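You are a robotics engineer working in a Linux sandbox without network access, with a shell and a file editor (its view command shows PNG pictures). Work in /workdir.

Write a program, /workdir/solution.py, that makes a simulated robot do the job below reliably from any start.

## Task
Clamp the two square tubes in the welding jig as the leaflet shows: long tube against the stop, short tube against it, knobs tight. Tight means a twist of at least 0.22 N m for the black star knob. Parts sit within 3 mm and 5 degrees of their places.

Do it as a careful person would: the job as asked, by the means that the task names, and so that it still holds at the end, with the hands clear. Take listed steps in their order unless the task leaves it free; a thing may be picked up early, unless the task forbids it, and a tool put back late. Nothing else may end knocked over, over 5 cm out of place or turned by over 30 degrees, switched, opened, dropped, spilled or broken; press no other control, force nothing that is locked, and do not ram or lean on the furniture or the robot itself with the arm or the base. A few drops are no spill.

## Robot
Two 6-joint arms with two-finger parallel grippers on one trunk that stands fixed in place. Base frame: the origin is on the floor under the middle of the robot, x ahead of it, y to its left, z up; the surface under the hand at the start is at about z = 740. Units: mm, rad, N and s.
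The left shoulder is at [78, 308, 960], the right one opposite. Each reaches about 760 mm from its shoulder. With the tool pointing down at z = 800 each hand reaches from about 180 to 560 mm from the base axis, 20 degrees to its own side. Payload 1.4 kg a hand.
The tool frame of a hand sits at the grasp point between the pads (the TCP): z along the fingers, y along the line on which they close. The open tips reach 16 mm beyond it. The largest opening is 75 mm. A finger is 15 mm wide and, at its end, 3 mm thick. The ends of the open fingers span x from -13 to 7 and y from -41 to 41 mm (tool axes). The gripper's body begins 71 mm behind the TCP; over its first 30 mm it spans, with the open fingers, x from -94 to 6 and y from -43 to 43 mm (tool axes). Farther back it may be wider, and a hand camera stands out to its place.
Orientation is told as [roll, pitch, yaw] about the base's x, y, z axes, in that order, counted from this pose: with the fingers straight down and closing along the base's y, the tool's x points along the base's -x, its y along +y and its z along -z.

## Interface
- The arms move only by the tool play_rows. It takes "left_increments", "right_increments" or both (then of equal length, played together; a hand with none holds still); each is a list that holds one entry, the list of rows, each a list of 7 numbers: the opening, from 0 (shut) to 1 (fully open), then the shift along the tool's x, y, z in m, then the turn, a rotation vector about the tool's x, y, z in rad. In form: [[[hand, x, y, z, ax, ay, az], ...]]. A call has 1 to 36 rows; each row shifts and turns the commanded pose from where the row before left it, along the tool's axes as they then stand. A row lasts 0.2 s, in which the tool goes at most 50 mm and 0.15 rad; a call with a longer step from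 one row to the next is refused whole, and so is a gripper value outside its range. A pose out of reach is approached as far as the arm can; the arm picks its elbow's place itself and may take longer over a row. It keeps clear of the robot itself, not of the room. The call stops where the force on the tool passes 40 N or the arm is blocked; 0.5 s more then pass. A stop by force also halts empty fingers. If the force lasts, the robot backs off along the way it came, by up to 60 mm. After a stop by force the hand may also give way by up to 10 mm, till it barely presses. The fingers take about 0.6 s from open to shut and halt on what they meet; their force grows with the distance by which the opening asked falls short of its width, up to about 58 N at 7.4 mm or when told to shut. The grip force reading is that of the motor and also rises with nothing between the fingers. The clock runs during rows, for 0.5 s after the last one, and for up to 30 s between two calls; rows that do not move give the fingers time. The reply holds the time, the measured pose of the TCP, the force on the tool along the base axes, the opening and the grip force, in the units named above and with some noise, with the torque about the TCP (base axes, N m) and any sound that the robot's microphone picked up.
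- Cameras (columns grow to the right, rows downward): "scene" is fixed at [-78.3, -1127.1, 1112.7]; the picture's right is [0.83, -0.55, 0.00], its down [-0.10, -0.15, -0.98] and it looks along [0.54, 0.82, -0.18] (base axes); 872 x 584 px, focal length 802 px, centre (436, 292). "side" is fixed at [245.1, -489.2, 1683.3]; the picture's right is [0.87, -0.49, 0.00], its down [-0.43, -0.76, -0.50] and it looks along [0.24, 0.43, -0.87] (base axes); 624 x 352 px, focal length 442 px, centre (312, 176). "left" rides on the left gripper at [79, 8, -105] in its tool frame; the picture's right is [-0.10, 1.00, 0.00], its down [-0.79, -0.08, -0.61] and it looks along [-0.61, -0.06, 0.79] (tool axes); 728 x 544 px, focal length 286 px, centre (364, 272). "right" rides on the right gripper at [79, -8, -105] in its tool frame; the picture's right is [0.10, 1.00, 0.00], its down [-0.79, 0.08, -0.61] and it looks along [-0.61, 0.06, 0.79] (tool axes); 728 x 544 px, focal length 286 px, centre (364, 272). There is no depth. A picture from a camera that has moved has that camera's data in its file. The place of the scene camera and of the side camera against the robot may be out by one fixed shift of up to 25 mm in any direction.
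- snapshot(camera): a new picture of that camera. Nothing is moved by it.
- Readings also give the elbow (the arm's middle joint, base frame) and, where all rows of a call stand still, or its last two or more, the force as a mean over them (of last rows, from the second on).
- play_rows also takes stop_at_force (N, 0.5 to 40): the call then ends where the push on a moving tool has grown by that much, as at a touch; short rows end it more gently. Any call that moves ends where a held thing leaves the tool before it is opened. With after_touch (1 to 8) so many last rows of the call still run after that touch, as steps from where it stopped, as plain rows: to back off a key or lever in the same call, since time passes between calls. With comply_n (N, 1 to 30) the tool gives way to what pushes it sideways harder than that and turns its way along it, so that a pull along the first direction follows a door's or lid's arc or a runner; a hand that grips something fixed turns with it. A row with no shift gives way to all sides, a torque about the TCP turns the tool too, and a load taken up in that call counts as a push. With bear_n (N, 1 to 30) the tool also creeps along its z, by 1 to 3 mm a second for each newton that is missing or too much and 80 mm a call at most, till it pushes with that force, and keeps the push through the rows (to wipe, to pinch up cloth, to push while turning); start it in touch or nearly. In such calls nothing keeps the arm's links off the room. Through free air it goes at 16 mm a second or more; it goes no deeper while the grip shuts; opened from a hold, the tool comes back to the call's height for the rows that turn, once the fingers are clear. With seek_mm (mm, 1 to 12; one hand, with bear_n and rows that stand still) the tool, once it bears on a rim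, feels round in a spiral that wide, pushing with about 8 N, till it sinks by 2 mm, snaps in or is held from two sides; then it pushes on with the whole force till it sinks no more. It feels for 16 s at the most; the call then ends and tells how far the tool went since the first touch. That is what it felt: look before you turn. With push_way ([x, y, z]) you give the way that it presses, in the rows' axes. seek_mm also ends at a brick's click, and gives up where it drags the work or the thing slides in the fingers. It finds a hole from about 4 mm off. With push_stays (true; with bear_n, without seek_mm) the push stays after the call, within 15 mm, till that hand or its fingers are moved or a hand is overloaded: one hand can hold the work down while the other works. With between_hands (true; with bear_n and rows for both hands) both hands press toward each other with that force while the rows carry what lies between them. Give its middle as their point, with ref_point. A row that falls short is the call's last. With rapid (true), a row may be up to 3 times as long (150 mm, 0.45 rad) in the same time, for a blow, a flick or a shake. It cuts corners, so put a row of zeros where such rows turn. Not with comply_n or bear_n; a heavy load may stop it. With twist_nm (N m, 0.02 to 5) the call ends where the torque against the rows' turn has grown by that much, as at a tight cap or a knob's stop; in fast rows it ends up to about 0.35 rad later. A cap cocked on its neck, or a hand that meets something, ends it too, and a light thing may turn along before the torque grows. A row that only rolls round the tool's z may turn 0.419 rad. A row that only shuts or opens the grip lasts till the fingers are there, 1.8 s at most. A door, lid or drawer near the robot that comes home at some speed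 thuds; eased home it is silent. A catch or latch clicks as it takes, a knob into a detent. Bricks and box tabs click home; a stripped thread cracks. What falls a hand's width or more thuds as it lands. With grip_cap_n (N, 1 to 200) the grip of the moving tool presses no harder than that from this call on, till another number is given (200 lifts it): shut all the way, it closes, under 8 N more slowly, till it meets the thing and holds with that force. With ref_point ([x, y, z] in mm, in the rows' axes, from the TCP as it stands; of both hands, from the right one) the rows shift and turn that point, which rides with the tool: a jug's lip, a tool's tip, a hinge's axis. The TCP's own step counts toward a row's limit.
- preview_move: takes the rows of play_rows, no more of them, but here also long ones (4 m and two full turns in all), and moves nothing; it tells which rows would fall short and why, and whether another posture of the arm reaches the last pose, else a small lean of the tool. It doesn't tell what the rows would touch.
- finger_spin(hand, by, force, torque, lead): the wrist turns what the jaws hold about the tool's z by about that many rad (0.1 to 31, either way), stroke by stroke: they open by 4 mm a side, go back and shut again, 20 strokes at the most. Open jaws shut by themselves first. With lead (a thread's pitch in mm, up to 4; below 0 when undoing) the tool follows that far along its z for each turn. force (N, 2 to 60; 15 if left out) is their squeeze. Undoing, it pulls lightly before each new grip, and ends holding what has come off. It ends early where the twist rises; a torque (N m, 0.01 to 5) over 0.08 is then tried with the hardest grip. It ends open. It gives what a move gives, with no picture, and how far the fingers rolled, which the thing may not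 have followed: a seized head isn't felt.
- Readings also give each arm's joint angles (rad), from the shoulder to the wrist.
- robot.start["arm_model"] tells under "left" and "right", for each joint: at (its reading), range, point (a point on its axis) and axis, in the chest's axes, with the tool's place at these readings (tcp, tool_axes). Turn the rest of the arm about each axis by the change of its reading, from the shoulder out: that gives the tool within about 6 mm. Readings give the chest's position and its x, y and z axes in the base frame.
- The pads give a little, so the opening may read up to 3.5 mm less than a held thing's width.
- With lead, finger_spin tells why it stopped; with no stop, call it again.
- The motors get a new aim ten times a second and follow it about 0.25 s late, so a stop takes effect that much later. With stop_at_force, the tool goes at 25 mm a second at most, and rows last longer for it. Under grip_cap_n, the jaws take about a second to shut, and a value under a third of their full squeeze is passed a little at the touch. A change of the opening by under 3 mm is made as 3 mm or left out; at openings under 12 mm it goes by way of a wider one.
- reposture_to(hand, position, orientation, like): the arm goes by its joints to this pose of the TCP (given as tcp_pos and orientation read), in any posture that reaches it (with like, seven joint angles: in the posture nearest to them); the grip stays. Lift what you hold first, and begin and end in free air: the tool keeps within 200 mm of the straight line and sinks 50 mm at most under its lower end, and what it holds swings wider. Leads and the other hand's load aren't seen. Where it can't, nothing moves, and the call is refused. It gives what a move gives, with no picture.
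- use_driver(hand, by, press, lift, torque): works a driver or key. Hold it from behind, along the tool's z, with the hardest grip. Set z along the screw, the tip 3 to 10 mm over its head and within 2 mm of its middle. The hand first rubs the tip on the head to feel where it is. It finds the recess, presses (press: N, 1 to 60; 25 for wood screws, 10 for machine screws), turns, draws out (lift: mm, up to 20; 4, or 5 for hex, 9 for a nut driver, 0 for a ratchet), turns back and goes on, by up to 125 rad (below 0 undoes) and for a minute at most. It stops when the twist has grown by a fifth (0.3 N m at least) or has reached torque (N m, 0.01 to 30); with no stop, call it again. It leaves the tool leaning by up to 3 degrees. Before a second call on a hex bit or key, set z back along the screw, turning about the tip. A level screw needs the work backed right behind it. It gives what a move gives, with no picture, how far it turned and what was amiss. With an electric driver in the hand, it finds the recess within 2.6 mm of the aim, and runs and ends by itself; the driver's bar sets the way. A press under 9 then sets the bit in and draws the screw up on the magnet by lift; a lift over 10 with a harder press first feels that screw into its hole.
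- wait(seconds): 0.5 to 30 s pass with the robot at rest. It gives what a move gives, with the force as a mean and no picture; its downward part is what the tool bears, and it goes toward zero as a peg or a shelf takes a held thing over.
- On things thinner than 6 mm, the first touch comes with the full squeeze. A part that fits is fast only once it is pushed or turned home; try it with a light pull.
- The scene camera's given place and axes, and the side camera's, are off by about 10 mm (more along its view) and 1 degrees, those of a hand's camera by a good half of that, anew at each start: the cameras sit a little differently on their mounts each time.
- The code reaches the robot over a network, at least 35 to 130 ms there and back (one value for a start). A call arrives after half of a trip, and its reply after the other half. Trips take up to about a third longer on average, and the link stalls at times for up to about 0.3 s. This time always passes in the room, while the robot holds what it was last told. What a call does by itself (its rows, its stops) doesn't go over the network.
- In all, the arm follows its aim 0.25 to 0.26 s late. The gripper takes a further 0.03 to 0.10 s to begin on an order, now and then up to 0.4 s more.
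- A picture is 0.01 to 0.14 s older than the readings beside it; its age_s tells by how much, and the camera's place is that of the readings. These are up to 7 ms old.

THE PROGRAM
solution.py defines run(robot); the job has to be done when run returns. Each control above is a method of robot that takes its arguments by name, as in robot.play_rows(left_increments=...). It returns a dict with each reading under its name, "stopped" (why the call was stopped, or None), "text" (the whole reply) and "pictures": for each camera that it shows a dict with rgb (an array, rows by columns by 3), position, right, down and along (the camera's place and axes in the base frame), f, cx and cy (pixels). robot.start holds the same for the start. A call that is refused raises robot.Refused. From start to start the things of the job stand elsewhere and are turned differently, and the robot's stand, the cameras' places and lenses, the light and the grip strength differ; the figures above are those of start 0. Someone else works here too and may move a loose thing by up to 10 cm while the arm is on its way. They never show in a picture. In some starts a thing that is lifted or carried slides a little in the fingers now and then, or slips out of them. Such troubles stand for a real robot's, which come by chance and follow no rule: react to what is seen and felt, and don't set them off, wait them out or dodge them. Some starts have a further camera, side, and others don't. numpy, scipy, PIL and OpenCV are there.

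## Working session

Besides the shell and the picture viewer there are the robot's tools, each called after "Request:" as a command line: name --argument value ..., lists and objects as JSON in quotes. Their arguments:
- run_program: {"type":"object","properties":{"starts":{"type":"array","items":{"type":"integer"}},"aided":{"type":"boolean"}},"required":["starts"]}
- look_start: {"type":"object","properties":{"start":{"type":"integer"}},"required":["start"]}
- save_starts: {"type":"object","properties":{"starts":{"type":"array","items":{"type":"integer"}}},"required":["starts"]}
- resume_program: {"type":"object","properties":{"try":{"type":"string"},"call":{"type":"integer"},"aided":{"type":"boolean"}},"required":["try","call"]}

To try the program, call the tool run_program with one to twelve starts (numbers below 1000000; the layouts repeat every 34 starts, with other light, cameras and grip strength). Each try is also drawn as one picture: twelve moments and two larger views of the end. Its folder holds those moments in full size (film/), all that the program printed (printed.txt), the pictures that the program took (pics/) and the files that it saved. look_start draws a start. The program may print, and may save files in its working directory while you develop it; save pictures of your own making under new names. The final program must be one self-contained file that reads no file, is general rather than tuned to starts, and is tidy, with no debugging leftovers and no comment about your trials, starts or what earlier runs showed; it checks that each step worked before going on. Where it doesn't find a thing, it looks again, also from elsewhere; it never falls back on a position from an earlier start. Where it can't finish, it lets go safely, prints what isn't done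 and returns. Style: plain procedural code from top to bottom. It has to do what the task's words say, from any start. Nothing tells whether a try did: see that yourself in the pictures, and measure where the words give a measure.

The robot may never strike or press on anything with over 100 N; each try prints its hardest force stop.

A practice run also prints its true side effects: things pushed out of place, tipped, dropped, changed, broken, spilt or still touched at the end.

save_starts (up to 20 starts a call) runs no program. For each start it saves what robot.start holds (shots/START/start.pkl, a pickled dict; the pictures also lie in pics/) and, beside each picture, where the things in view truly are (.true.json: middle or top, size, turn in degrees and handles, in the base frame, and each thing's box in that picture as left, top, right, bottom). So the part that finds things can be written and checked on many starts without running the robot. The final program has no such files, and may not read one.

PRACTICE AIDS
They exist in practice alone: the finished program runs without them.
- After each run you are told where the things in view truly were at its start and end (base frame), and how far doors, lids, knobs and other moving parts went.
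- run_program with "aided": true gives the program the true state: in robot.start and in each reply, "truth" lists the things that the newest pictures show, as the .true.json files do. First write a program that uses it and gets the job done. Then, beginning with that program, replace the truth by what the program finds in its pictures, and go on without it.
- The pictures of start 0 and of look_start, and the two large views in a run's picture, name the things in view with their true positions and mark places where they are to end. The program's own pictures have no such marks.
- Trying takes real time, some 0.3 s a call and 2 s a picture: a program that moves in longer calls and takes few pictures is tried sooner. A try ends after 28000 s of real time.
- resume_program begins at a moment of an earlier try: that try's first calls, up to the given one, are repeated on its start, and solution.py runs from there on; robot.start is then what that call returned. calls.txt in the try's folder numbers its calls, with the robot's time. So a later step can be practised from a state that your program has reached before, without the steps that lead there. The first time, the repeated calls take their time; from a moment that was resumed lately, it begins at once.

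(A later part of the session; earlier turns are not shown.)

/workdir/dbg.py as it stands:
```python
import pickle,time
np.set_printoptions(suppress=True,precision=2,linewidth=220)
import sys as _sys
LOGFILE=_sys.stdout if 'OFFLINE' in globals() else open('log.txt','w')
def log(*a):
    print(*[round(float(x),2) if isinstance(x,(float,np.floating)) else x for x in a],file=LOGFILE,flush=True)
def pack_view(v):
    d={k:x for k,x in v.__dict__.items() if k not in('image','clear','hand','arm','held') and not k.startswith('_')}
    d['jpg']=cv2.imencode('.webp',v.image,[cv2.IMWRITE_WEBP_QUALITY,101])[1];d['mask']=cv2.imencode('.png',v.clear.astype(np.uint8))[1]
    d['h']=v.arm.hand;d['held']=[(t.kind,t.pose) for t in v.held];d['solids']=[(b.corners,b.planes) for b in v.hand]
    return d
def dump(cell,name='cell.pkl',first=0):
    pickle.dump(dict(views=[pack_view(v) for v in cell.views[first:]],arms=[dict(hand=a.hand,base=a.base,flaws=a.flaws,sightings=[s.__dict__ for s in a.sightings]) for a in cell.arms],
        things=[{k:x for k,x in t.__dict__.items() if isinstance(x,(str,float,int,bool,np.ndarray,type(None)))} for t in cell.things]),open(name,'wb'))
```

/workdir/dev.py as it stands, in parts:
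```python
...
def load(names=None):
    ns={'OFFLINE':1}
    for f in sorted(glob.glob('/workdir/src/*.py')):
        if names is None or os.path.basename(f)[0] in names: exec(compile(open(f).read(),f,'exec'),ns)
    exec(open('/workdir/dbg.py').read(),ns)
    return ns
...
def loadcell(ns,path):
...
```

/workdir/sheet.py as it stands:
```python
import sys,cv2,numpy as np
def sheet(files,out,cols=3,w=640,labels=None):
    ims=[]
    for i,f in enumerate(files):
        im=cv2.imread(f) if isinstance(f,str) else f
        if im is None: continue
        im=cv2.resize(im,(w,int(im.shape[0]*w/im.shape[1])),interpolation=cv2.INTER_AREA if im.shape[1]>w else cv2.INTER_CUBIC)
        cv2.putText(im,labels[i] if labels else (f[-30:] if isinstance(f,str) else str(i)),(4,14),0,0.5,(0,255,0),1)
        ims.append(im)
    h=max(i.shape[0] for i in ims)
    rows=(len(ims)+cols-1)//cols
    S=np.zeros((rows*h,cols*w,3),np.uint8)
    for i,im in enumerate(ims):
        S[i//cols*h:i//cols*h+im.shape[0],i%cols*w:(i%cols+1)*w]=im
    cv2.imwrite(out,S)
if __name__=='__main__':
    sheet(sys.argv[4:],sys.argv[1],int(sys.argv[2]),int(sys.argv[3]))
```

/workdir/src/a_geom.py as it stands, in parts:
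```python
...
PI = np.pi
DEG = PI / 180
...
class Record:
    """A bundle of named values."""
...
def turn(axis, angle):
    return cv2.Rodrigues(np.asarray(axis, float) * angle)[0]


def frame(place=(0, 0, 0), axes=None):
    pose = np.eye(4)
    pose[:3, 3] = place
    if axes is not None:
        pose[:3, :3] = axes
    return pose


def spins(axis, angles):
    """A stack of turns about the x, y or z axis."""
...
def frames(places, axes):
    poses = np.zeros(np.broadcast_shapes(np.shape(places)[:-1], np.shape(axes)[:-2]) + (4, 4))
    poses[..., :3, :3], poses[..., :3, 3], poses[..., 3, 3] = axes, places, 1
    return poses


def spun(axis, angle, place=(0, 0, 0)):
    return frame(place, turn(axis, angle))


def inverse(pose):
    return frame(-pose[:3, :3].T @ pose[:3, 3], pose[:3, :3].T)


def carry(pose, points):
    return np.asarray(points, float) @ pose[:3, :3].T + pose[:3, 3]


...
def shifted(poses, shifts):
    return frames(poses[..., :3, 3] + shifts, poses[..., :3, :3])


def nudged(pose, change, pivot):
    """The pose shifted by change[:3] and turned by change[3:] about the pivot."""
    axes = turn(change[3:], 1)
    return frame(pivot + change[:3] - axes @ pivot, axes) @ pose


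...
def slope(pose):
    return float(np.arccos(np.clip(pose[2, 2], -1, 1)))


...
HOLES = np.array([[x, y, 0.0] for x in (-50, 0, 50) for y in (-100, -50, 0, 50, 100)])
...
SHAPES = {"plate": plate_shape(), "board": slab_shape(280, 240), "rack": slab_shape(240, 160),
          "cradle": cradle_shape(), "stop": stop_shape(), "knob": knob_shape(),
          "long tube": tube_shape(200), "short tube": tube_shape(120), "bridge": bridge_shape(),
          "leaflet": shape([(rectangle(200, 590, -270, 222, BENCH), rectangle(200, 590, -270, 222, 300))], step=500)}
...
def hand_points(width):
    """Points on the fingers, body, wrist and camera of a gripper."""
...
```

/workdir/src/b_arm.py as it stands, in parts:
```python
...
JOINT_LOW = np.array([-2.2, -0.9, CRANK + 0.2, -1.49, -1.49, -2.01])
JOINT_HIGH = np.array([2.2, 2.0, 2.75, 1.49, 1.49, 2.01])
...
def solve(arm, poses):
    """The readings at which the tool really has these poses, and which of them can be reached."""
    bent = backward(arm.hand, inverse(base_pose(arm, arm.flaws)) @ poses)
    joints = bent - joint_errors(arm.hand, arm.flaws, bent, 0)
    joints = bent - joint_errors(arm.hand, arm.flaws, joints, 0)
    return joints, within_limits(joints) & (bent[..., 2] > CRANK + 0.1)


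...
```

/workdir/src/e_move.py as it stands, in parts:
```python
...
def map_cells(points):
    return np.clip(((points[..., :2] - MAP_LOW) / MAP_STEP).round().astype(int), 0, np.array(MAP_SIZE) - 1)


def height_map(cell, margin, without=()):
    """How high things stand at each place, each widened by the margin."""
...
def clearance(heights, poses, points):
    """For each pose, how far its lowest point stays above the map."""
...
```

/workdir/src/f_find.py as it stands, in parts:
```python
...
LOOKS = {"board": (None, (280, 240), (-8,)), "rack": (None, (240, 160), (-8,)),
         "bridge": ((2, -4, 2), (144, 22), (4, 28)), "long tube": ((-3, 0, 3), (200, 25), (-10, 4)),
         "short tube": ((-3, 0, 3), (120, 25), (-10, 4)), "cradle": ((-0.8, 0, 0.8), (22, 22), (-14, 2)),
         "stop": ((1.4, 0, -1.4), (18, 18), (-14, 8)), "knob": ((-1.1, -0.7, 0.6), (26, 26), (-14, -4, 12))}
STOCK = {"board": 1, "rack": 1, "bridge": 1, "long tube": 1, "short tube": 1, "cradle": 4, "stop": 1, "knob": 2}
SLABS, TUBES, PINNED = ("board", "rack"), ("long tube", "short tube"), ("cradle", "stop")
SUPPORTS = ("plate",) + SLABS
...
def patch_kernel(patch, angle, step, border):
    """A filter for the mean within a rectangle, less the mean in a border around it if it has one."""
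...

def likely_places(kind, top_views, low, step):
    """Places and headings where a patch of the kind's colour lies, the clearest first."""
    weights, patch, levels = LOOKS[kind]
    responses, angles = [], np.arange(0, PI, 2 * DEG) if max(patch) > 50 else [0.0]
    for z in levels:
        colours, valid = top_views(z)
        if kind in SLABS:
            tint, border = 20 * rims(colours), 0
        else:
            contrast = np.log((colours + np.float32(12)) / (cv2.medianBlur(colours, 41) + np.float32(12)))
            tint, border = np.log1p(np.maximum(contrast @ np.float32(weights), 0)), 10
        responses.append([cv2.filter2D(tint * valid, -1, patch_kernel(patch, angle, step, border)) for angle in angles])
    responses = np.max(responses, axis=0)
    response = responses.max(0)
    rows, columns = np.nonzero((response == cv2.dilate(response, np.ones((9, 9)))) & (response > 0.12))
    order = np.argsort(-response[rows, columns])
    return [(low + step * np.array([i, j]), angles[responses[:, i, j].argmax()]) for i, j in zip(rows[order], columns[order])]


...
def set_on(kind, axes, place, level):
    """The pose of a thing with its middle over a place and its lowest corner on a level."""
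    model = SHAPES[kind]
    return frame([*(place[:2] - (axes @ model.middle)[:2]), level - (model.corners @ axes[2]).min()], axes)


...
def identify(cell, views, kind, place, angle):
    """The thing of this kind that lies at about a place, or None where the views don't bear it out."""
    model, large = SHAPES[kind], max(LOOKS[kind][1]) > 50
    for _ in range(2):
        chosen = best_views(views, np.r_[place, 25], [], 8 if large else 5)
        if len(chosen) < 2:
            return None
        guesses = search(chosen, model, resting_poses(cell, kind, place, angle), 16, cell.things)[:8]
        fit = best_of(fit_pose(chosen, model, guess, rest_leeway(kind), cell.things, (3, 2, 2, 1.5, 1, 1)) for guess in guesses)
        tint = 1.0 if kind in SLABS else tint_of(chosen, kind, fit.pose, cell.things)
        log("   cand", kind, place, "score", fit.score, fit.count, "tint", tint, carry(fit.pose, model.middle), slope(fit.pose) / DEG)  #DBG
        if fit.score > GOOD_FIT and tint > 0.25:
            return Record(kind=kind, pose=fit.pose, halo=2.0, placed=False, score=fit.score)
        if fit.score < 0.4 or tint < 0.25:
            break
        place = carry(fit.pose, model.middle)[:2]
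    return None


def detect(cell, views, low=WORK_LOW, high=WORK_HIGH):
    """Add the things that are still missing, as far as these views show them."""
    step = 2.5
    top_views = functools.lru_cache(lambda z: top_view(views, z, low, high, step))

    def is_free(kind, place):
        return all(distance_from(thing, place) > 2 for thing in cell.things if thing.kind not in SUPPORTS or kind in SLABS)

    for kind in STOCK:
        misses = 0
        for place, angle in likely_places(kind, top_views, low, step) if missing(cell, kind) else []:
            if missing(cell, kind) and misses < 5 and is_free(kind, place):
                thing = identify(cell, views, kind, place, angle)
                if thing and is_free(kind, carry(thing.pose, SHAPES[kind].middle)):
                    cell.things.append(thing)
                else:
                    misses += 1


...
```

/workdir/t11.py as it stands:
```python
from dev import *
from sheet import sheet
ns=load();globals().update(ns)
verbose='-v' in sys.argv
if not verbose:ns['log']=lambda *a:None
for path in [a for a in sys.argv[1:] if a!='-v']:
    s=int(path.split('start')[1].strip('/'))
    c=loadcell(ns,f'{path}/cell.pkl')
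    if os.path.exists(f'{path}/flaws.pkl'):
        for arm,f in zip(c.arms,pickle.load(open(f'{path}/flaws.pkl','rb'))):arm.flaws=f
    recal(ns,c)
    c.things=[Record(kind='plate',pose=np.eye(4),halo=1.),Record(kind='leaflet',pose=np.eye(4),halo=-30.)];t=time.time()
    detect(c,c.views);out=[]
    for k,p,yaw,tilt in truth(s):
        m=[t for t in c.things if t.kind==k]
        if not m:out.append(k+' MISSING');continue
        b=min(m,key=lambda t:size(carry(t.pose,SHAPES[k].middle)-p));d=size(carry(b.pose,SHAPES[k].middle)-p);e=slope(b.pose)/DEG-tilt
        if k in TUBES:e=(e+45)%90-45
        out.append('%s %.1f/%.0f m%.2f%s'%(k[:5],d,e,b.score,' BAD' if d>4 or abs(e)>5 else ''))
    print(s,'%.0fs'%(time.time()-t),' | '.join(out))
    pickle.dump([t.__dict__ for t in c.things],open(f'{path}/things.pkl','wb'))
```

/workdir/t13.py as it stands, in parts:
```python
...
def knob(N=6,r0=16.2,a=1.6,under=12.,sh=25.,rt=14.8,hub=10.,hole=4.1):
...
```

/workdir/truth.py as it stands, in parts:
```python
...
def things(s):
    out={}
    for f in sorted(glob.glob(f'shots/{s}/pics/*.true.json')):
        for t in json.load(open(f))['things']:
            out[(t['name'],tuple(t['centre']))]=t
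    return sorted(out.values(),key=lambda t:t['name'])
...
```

```bash
cd /workdir && python3 - <<'EOF'
p='src/f_find.py';s=open(p).read()
s=s.replace('STOCK = {"board": 1, "rack": 1, "bridge": 1, "long tube": 1, "short tube": 1, "cradle": 4, "stop": 1, "knob": 2}','STOCK = {"board": 1, "rack": 1, "bridge": 1, "cradle": 4, "stop": 1, "long tube": 1, "short tube": 1, "knob": 2}')
s=s.replace("misses < 5","misses < 8").replace("halo=2.0, placed","halo=-1.0 if kind in SLABS else 1.5, placed")
open(p,'w').write(s)
EOF
sed -i 's/kind=.plate.,pose=np.eye(4),halo=1\./kind="plate",pose=np.eye(4),halo=0./' t11.py
cat > src/g_plan.py <<'EOF'
# ---------------------------------------------------------------- choosing grips

# Where a kind can be pinched: the point between the pads, the axis they close along, the width
# there, and the drawback of that grip.
PINCHES = {"cradle": [((0, 0, 15), Y, 38, 0), ((0, 16, 15), X, 22, 0.8)],
           "stop": [((0, 0, 23), X, 23, 0), ((0, 0, 13), X, 23, 0.1)],
           "knob": [((0, 0, 21), Y, 31.5, 0), ((0, 0, 21), X, 35.4, 0.4)],
           "long tube": [((x, 0, 0), Y, 25, (x / 50) ** 2) for x in (0, 15, 30, 45, 60)],
           "short tube": [((x, 0, 0), Y, 25, (x / 50) ** 2) for x in (0, 2.5, 5, 20, 40)],
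           "bridge": [((0, y, 37), X, 22, y / 50) for y in (0, 24)]}
# How far the fingertips may reach past that point, with the drawback.
DEPTHS = {"cradle": [(10, 0), (6, 0.3), (3, 0.8)], "stop": [(10, 0), (6, 0.3), (3, 0.8)],
          "knob": [(9, 0), (5, 0.3), (2, 0.8)], "bridge": [(9, 0), (2, 0.2)],
          "long tube": [(5, 0), (0, 0.3), (-4, 0.8)], "short tube": [(5, 0), (0, 0.3), (-4, 0.8)]}
FINGERTIP = 16.0
FINGER_ROOM = 6.0
REGRIP_COST = 3.0


@functools.lru_cache
def grips_of(kind):
    """All grips of a kind: the tool's pose in the thing's frame, the width and the drawback."""
    grips = []
    for (point, axis, width, drawback), side, (depth, shallow) in itertools.product(PINCHES[kind], (1, -1), DEPTHS[kind]):
        upright = np.c_[np.cross(side * axis, -Z), side * axis, -Z]
        for axes in upright @ spins(1, np.arange(0, 360, 4) * DEG):
            tool = frame(point + axes @ [1, 0, depth - FINGERTIP], axes)
            hand = carry(tool, hand_points(width + 2 * FINGER_ROOM))
            if not any(((hand @ body.planes[:, :3].T + body.planes[:, 3]).max(1) < 3).any() for body in SHAPES[kind].solids):
                grips.append((tool, width, drawback + shallow))
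    return Record(**dict(zip(("tools", "widths", "drawbacks"), map(np.array, zip(*grips)))))


def likenesses(kind, lean):
    """Turns that leave a thing looking the same, or a tube nearly so, with their drawbacks."""
    if kind not in TUBES:
        count = {"stop": 24, "knob": 6}.get(kind, 2)
        return frames(np.zeros(3), spins(2, np.arange(count) * 2 * PI / count)), np.zeros(count)
    leans = [degrees for degrees in (0, 3, -3, 6, -6, 9, -9, 14, -14, 20, -20, 25, -25, 30, -30) if abs(degrees) <= lean]
    turns = [(spun(X, (quarter + degrees) * DEG) @ spun(Z, half), abs(degrees) / 5)
             for quarter in (0, 90, 180, 270) for degrees in leans for half in (0, PI)]
    return tuple(map(np.array, zip(*turns)))


def sunk(heights, kind, poses):
    """How far a thing has to rise from each pose to be free."""
    return np.maximum(-clearance(heights, poses, SHAPES[kind].edges[::2, :3]), 0)


def posture_costs(arm, heights, tools, rises, width):
    """How awkward each pose of the tool is; infinite where it can't be taken, or not risen from."""
    joints, good = solve(arm, tools)
    risen, free = solve(arm, shifted(tools[good], np.outer(rises[good], Z)))
    good[good] = free
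    tools, joints = tools[good], np.stack([joints[good], risen[free]])
    gaps = clearance(heights, tools, np.vstack([hand_points(width + 2 * FINGER_ROOM), hand_points(width)]))
    spare = np.minimum(joints - JOINT_LOW, JOINT_HIGH - joints).min(0)
    costs = np.full(len(good), np.inf)
    costs[good] = (2 * (1 + tools[:, 2, 2]) + 4 * tools[:, 2, 1] ** 2 + 2 * np.exp(-spare / 0.15).sum(1)
                   + np.where(gaps > 0.8, 3 / np.maximum(gaps, 0.8) ** 1.5, np.inf))
    return costs


def grip_costs(arm, heights, kind, poses, grips, lean):
    """For each pose of a thing and each grip: the cost, and the pose of the tool."""
    turns, drawbacks = likenesses(kind, lean)
    rises = sunk(heights, kind, poses) + 5
    costs = np.full((len(poses), len(grips.tools)), np.inf)
    tools = np.zeros(costs.shape + (4, 4), np.float32)
    for likeness, drawback in zip(turns, drawbacks):
        alike = poses @ likeness
        ups = np.einsum("pi,gij->pgj", alike[:, 2, :3], grips.tools[:, :3, :3])
        handy = (ups[..., 2] < -0.3) & (np.abs(ups[..., 1]) < 0.55)
        for width in np.unique(grips.widths):
            rows, columns = np.nonzero(handy & (grips.widths == width))
            if len(rows):
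                tried = alike[rows] @ grips.tools[columns]
                new = posture_costs(arm, heights, tried, rises[rows], width) + drawback + grips.drawbacks[columns] / 2
                better = new < costs[rows, columns]
                rows, columns = rows[better], columns[better]
                costs[rows, columns], tools[rows, columns] = new[better], tried[better]
    return costs, tools


def goal_costs(arm, heights, kind, goals, grips):
    """As grip_costs; a knob has to be held along its axis, with room to turn it."""
    costs, tools = grip_costs(arm, heights, kind, goals, grips, 9)
    if kind == "knob":
        costs[:, grips.tools[:, 2, 2] > -np.cos(3.9 * DEG)] = np.inf
        for row, column in np.argwhere(np.isfinite(costs)):
            costs[row, column] += 1 - stroke_from(arm, heights, tools[row, column].astype(float), goals[row]) / PI
    return costs, tools


def stroke_from(arm, heights, tool, knob):
    """How far the hand can turn a knob clockwise from this pose."""
    angles = np.arange(0, 181, 10) * DEG
    tools = np.array([nudged(tool, np.r_[0, 0, 0, -angle * Z], knob[:3, 3]) for angle in angles])
    return angles[max(np.isfinite(posture_costs(arm, heights, tools, angles * 0 + 16, 36)).cumprod().sum() - 1, 0)]


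def way_stations(cell, thing, count=300):
    """Poses in which a thing can be set down for another grip, with their drawbacks."""
    kind, draw = thing.kind, cell.random.uniform
    heights = height_map(cell, 12, [thing])
    floor = cv2.erode(heights, np.ones((21, 21)))
    rests = {"cradle": [(Y, 90)], "stop": [(X, 90)], "knob": [(X, 0), (X, 90)]}.get(kind, [(X, 0)])
    stations = []
    if kind in PINNED:
        holes = [hole for hole in HOLES if heights[tuple(map_cells(hole))] < 1]
        stations = [(spun(Z, angle, hole), 0) for hole in holes for angle in np.arange(0, PI, PI / 6 if kind == "cradle" else PI)]
    for attempt in range(30 * count):
        axis, degrees = rests[attempt % len(rests)]
        place = np.array([draw(-180, 180), draw(-440, 440)])
        pose = set_on(kind, turn(Z, draw(-PI, PI)) @ turn(axis, degrees * DEG), place, heights[tuple(map_cells(place))])
        under = tuple(map_cells(carry(pose, SHAPES[kind].edges[::4, :3])).T)
        if heights[under].max() - floor[under].min() < 1.5 and heights[under].max() < -4:
            stations.append((pose, degrees / 90))
            if len(stations) >= count:
                break
    return tuple(map(np.array, zip(*stations)))


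def plan_transfer(cell, thing, goals):
    """The arm and grip to begin with on the cheapest way to one of the goals."""
    kind, grips, heights = thing.kind, grips_of(thing.kind), height_map(cell, 4, [thing])
    picks, tools = map(np.array, zip(*[grip_costs(arm, heights, kind, thing.pose[None], grips, 30) for arm in cell.arms]))
    picks = picks[:, 0] + [[0.3 * (arm is not cell.working)] for arm in cell.arms] + thing.failures.get_costs(grips) if False else picks[:, 0]
    direct = np.array([goal_costs(arm, heights, kind, goals, grips)[0].min(0) for arm in cell.arms])
    plan, onward = Record(thing=thing, goals=goals, stations=None), direct
    if (picks + direct).min() > picks.min() + direct.min() + REGRIP_COST or not np.isfinite((picks + direct).min()):
        plan.stations, drawbacks = way_stations(cell, thing)
        halts = np.array([grip_costs(arm, heights, kind, plan.stations, grips, 6)[0] for arm in cell.arms])
        for _ in range(3):
            plan.remaining = (halts + onward[:, None]).min((0, 2)) + drawbacks + REGRIP_COST
            onward = np.minimum(direct, (halts + plan.remaining[:, None]).min(1))
    totals = picks + onward
    hand, grip = np.unravel_index(totals.argmin(), totals.shape)
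    plan.arm, plan.cost, plan.direct = cell.arms[hand], totals[hand, grip], direct[hand, grip] <= onward[hand, grip]
    plan.tool, plan.grip, plan.width = tools[hand, 0, grip].astype(float), inverse(grips.tools[grip]), grips.widths[grip]
    return plan


EOF
python3 - <<'EOF'
p='/workdir/src/g_plan.py';s=open(p).read()
s=s.replace("    picks = picks[:, 0] + [[0.3 * (arm is not cell.working)] for arm in cell.arms] + thing.failures.get_costs(grips) if False else picks[:, 0]\n","    picks = picks[:, 0] + [[0.3 * (arm is not cell.working)] for arm in cell.arms]\n")
open(p,'w').write(s)
EOF
cat > t15.py <<'EOF'
from dev import *
ns=load();globals().update(ns)
def goals_():
    return [('cradle',[spun(Z,PI/2,(50,50,0))]),('cradle',[spun(Z,PI/2,(50,-50,0))]),('cradle',[frame((0,0,0))]),('cradle',[frame((-50,0,0))]),('stop',[frame((50,100,0))]),
     ('long tube',[spun(Z,PI/2,(50,-16,20.5))]),('short tube',[frame((-25,0,20.5))]),('bridge',[frame((-25,0,0))])]+[('knob',[spun(Z,a*DEG,(-25,y,41)) for a in(0,15,30,45)]) for y in(45,-45)]
for path in sys.argv[1:]:
    c=loadcell(ns,f'{path}/cell.pkl');c.working=None
    if os.path.exists(f'{path}/flaws.pkl'):
        for arm,f in zip(c.arms,pickle.load(open(f'{path}/flaws.pkl','rb'))):arm.flaws=f
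    c.things=[Record(**t) for t in pickle.load(open(f'{path}/things.pkl','rb'))];print(path)
    for kind,goals in goals_():
        t0=time.time();goals=np.array(goals)
        plans=[plan_transfer(c,t,goals) for t in c.things if t.kind==kind and not t.placed]
        p=min(plans,key=lambda p:p.cost)
        print('  %-10s'%kind,'%.1fs'%(time.time()-t0),np.array([q.cost for q in plans]),p.arm.hand,'direct' if p.direct else 'VIA','w',p.width,'tilt %.0f lean %.0f'%(np.arcsin(p.tool[2,0])/DEG,np.arcsin(p.tool[2,1])/DEG),'slope %.0f'%(slope(p.thing.pose)/DEG))
        p.thing.pose=goals[0];p.thing.placed=True
EOF
(python3 t11.py runs/009_start{38,39,40,50} > o1.txt 2>&1 & python3 t11.py runs/009_start{58,62,66,19} > o2.txt 2>&1; wait); grep -c -E "BAD|MISS" o1.txt o2.txt; python3 t15.py runs/009_start{38,40}
```

```text
o1.txt:2
o2.txt:1
runs/009_start38
  cradle     0.6s [1.53 2.09 1.51 1.37] left direct w 38 tilt 12 lean -0 slope 0
  cradle     0.2s [2.17 2.1  2.05] left direct w 38 tilt -32 lean 0 slope 0
  cradle     0.1s [1.18 2.43] left direct w 38 tilt -7 lean -0 slope 1
  cradle     0.1s [2.36] left direct w 22 tilt 41 lean 0 slope 53
  stop       0.7s [3.28] left direct w 23 tilt -56 lean 0 slope 0
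  long tube  1.9s [3.33] right direct w 25 tilt -43 lean 15 slope 17
  short tube 3.8s [1.91] right direct w 25 tilt -24 lean 1 slope 1
  bridge     0.2s [1.85] right direct w 22 tilt -32 lean 0 slope 0
  knob       37.7s [3.88 6.23] right VIA w 31.5 tilt 0 lean -0 slope 0
  knob       17.7s [7.5] right VIA w 35.4 tilt 30 lean -7 slope 91
runs/009_start40
  cradle     0.2s [2.18 2.16 2.17 4.31] left direct w 22 tilt -20 lean 0 slope 0
  cradle     4.5s [2.58 2.63 5.11] left direct w 22 tilt -32 lean -0 slope 0
  cradle     4.4s [2.66 8.47] left direct w 22 tilt -32 lean 0 slope 0
  cradle     0.1s [3.2] left direct w 38 tilt 30 lean 0 slope 90
  stop       34.1s [9.6] left VIA w 23 tilt -38 lean 0 slope 90
  long tube  1.4s [4.46] right direct w 25 tilt -49 lean -3 slope 8Traceback (most recent call last):
  File "/workdir/t15.py", line 14, in <module>
    p=min(plans,key=lambda p:p.cost)
ValueError: min() iterable argument is empty
```

```bash
cd /workdir && grep -h -E "BAD|MISS" o1.txt o2.txt; python3 t11.py -v runs/009_start40 | grep -E "tube" | cut -c1-120
```

```text
39 17s knob 1.2/0 m0.79 | knob 0.9/1 m0.81 | cradl 2.1/-0 m0.81 | cradl 1.5/0 m0.75 | cradl 1.1/0 m0.78 | cradl 1.5/0 m0.84 | rack 0.6/0 m0.95 | long  4.7/-1 m0.86 BAD | stop 2.0/0 m0.77 | bridg 0.7/0 m0.92 | short 2.3/1 m0.86 | board 1.2/0 m0.86
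40 26s knob 1.2/0 m0.82 | knob 2.6/0 m0.84 | cradl 1.7/0 m0.78 | cradl 1.3/0 m0.80 | cradl 1.5/0 m0.84 | cradl 1.4/0 m0.79 | rack 0.8/0 m0.94 | long  3.2/-0 m0.81 | stop 1.3/-0 m0.76 | bridg 1.7/0 m0.88 | short tube MISSING | board 2.2/0 m0.83
19 25s knob 0.7/1 m0.77 | knob 1.5/0 m0.80 | cradl 2.3/0 m0.84 | cradl 1.5/0 m0.84 | cradl 2.3/0 m0.86 | cradl 1.9/0 m0.87 | rack 1.4/0 m0.95 | long  1.9/1 m0.85 | stop 1.9/0 m0.90 | bridg 0.8/0 m0.91 | short tube MISSING | board 0.8/0 m0.79
   cand long tube [-42.5 297.5] score 0.38 778 tint -0.2 [-41.84 316.2   -7.16] 29.74
   cand long tube [ 142.5 -310. ] score 0.81 1594 tint 1.33 [ 140.8  -310.89   -3.57] 7.74
   cand short tube [-60. 295.] score 0.35 489 tint 0.04 [-61.96 301.98  -4.  ] 7.01
   cand short tube [-22.5 255. ] score 0.29 872 tint 1.32 [-17.59 268.28   4.21] 3.6
   cand short tube [-85.  347.5] score 0.26 1240 tint 0.68 [-74.05 346.81   4.83] 21.09
   cand short tube [-47.5 332.5] score 0.29 858 tint -0.02 [-60.42 341.47  -3.61] 10.85
   cand short tube [-55. 205.] score 0.22 898 tint 0.53 [-62.53 196.71   4.48] 19.29
   cand short tube [-135.  305.] score 0.21 888 tint 0.96 [-142.    298.95   -3.13] 11.1
   cand short tube [ 15. 205.] score 0.25 849 tint 0.7 [ 19.69 207.11  -3.07] 35.64
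   cand short tube [-102.5  252.5] score 0.27 830 tint 0.03 [-120.45  240.4    -2.53] 7.09
40 24s knob 1.2/0 m0.82 | knob 2.6/0 m0.84 | cradl 1.7/0 m0.78 | cradl 1.3/0 m0.80 | cradl 1.5/0 m0.84 | cradl 1.4/0 m0.
```

```bash
cd /workdir && python3 - <<'EOF'
p='src/f_find.py';s=open(p).read()
s=s.replace('''def likely_places(kind, top_views, low, step):
    """Places and headings where a patch of the kind's colour lies, the clearest first."""
    weights, patch, levels = LOOKS[kind]
''','''def likely_places(cell, kind, top_views, low, step):
    """Places and headings where a patch of the kind's colour lies, the clearest first."""
    weights, patch, levels = LOOKS[kind]
    taken = np.zeros(top_views(levels[0])[1].shape, np.uint8)
    for thing in cell.things:
        if thing.kind not in SUPPORTS and kind not in SLABS:
            cells = ((carry(thing.pose, SHAPES[thing.kind].corners)[:, :2] - low) / step).round().astype(np.int32)
            cv2.fillConvexPoly(taken, cv2.convexHull(cells[:, ::-1]), 1)
    open_ground = cv2.dilate(taken, np.ones((7, 7))) == 0
''').replace("cv2.filter2D(tint * valid, -1, patch_kernel(patch, angle, step, border)) for angle in angles])","cv2.filter2D(tint * (valid & open_ground), -1, patch_kernel(patch, angle, step, border))\n                          for angle in angles])").replace("likely_places(kind, top_views, low, step) if","likely_places(cell, kind, top_views, low, step) if")
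open(p,'w').write(s)
EOF
(python3 t11.py runs/009_start{38,39,40,50} > o1.txt 2>&1 & python3 t11.py runs/009_start{58,62,66,19} > o2.txt 2>&1; wait); grep -h -E "BAD|MISS|Err" o1.txt o2.txt; (python3 t15.py runs/009_start{40,39,50} >o1.txt 2>&1 &  python3 t15.py runs/009_start{58,62,19} >o2.txt 2>&1; wait); cat o1.txt o2.txt
```

```text
39 18s knob 1.2/0 m0.79 | knob 0.9/1 m0.81 | cradl 2.1/-0 m0.81 | cradl 1.5/0 m0.75 | cradl 1.1/0 m0.78 | cradl 1.5/0 m0.84 | rack 0.6/0 m0.95 | long  4.7/-1 m0.86 BAD | stop 2.0/0 m0.77 | bridg 0.7/0 m0.92 | short 2.3/1 m0.86 | board 1.2/0 m0.86
40 21s knob 1.2/0 m0.82 | knob 2.6/0 m0.84 | cradl 1.7/0 m0.78 | cradl 1.3/0 m0.80 | cradl 1.5/0 m0.84 | cradl 1.4/0 m0.79 | rack 0.8/0 m0.94 | long  3.2/-0 m0.81 | stop 1.3/-0 m0.76 | bridg 1.7/0 m0.88 | short 16.8/2 m0.64 BAD | board 2.2/0 m0.83
runs/009_start40
  cradle     0.5s [2.18 2.16 2.17 4.31] left direct w 22 tilt -20 lean 0 slope 0
  cradle     5.2s [2.58 2.63 5.11] left direct w 22 tilt -32 lean -0 slope 0
  cradle     5.1s [2.66 8.47] left direct w 22 tilt -32 lean 0 slope 0
  cradle     0.1s [3.2] left direct w 38 tilt 30 lean 0 slope 90
  stop       39.4s [9.59] left VIA w 23 tilt -38 lean 0 slope 90
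  long tube  1.6s [4.9] right direct w 25 tilt -37 lean -3 slope 8
  short tube 3.5s [2.74] right direct w 25 tilt -36 lean 2 slope 2
  bridge     0.2s [2.29] right direct w 22 tilt -36 lean -0 slope 0
  knob       33.2s [5.17 5.14] right VIA w 31.5 tilt -0 lean -0 slope 0
  knob       15.0s [inf] left direct w 31.5 tilt 0 lean 0 slope 0
runs/009_start39
  cradle     0.2s [2.05 2.03 1.9  4.69] left direct w 22 tilt -16 lean -0 slope 0
  cradle     0.2s [2.28 2.25 3.67] left direct w 22 tilt -24 lean -0 slope 0
  cradle     4.8s [1.58 7.32] left direct w 38 tilt -8 lean 0 slope 0
  cradle     0.1s [3.2] left direct w 38 tilt 30 lean -0 slope 90
  stop       35.9s [9.55] left VIA w 23 tilt -38 lean 1 slope 90
  long tube  151.1s [inf] left direct w 25 tilt 0 lean 0 slope 12
  short tube 3.0s [3.83] right direct w 25 tilt -40 lean 1 slope 1
  bridge     0.1s [2.48] left direct w 22 tilt -44 lean 0 slope 0
  knob       17.7s [3.99 1.7 ] left direct w 35.4 tilt -0 lean -0 slope 0
  knob       17.7s [5.33] right VIA w 31.5 tilt -4 lean -0 slope 1
runs/009_start50
  cradle     0.3s [1.04 1.05 0.8  2.35] left direct w 38 tilt 0 lean 0 slope 0
  cradle     0.2s [1.22 1.22 2.34] left direct w 38 tilt -12 lean 0 slope 0
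  cradle     0.2s [0.98 2.65] left direct w 38 tilt -4 lean 0 slope 0
  cradle     0.1s [2.65] left direct w 22 tilt -36 lean 0 slope 0
  stop       0.8s [0.61] left direct w 23 tilt -11 lean 0 slope 1
  long tube  3.8s [1.91] right direct w 25 tilt -36 lean -0 slope 0
  short tube 4.7s [2.02] right direct w 25 tilt -24 lean -1 slope 1
  bridge     0.1s [1.75] right direct w 22 tilt -24 lean -0 slope 0
  knob       23.3s [5.22 1.37] left direct w 35.4 tilt -0 lean -0 slope 0
  knob       22.2s [5.3] right VIA w 35.4 tilt 34 lean -8 slope 62
runs/009_start58
  cradle     0.5s [1.04 1.01 0.76 1.62] left direct w 38 tilt -0 lean 0 slope 0
  cradle     0.2s [1.12 1.11 1.53] left direct w 38 tilt -8 lean 0 slope 0
  cradle     0.2s [0.97 2.35] left direct w 38 tilt -4 lean 0 slope 0
  cradle     0.1s [1.55] left direct w 38 tilt -28 lean 0 slope 0
  stop       1.0s [0.61] left direct w 23 tilt -12 lean 0 slope 0
  long tube  3.6s [3.05] right direct w 25 tilt -52 lean 2 slope 2
  short tube 4.3s [2.69] left direct w 25 tilt -40 lean -1 slope 1
  bridge     0.2s [1.72] left direct w 22 tilt -20 lean -0 slope 0
  knob       22.5s [ 1.9 15.9] left direct w 31.5 tilt -0 lean -0 slope 1
  knob       20.6s [16.2] right VIA w 35.4 tilt 29 lean -0 slope 179
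runs/009_start62
  cradle     0.3s [2.24 2.23 2.27 2.07] left direct w 22 tilt -24 lean -0 slope 0
  cradle     0.2s [2.8  2.79 3.  ] left direct w 22 tilt -36 lean 0 slope 0
  cradle     0.2s [2.71 2.73] left direct w 22 tilt -32 lean -0 slope 0
  cradle     0.1s [1.57] left direct w 38 tilt -28 lean 0 slope 0
  stop       38.9s [inf] left VIA w 23 tilt 0 lean 0 slope 0
  long tube  1.1s [11.84] right direct w 25 tilt -49 lean -19 slope 9
  short tube 2.9s [2.28] right direct w 25 tilt -24 lean 2 slope 2
  bridge     0.1s [2.21] right direct w 22 tilt -32 lean 0 slope 0
  knob       31.4s [5.56 5.57] right VIA w 31.5 tilt -4 lean -0 slope 0
  knob       16.2s [inf] left direct w 31.5 tilt 0 lean 0 slope 0
runs/009_start19
  cradle     0.3s [1.99 2.   1.79 2.02] left direct w 38 tilt 16 lean -0 slope 0
  cradle     0.2s [2.24 2.24 2.14] left direct w 22 tilt -24 lean 0 slope 0
  cradle     0.2s [1.31 1.3 ] left direct w 38 tilt -8 lean -0 slope 0
  cradle     0.1s [1.67] left direct w 38 tilt -16 lean -0 slope 0
  stop       0.5s [0.82] left direct w 23 tilt -20 lean 0 slope 0
  long tube  147.5s [9.13] right VIA w 25 tilt -28 lean -8 slope 1
  short tube 3.2s [3.43] right direct w 25 tilt -44 lean -0 slope 0
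  bridge     0.1s [2.38] left direct w 22 tilt -40 lean -0 slope 0
  knob       17.9s [3.95 0.78] left direct w 31.5 tilt -0 lean 1 slope 1
  knob       18.2s [5.09] right VIA w 31.5 tilt -4 lean -0 slope 0
```

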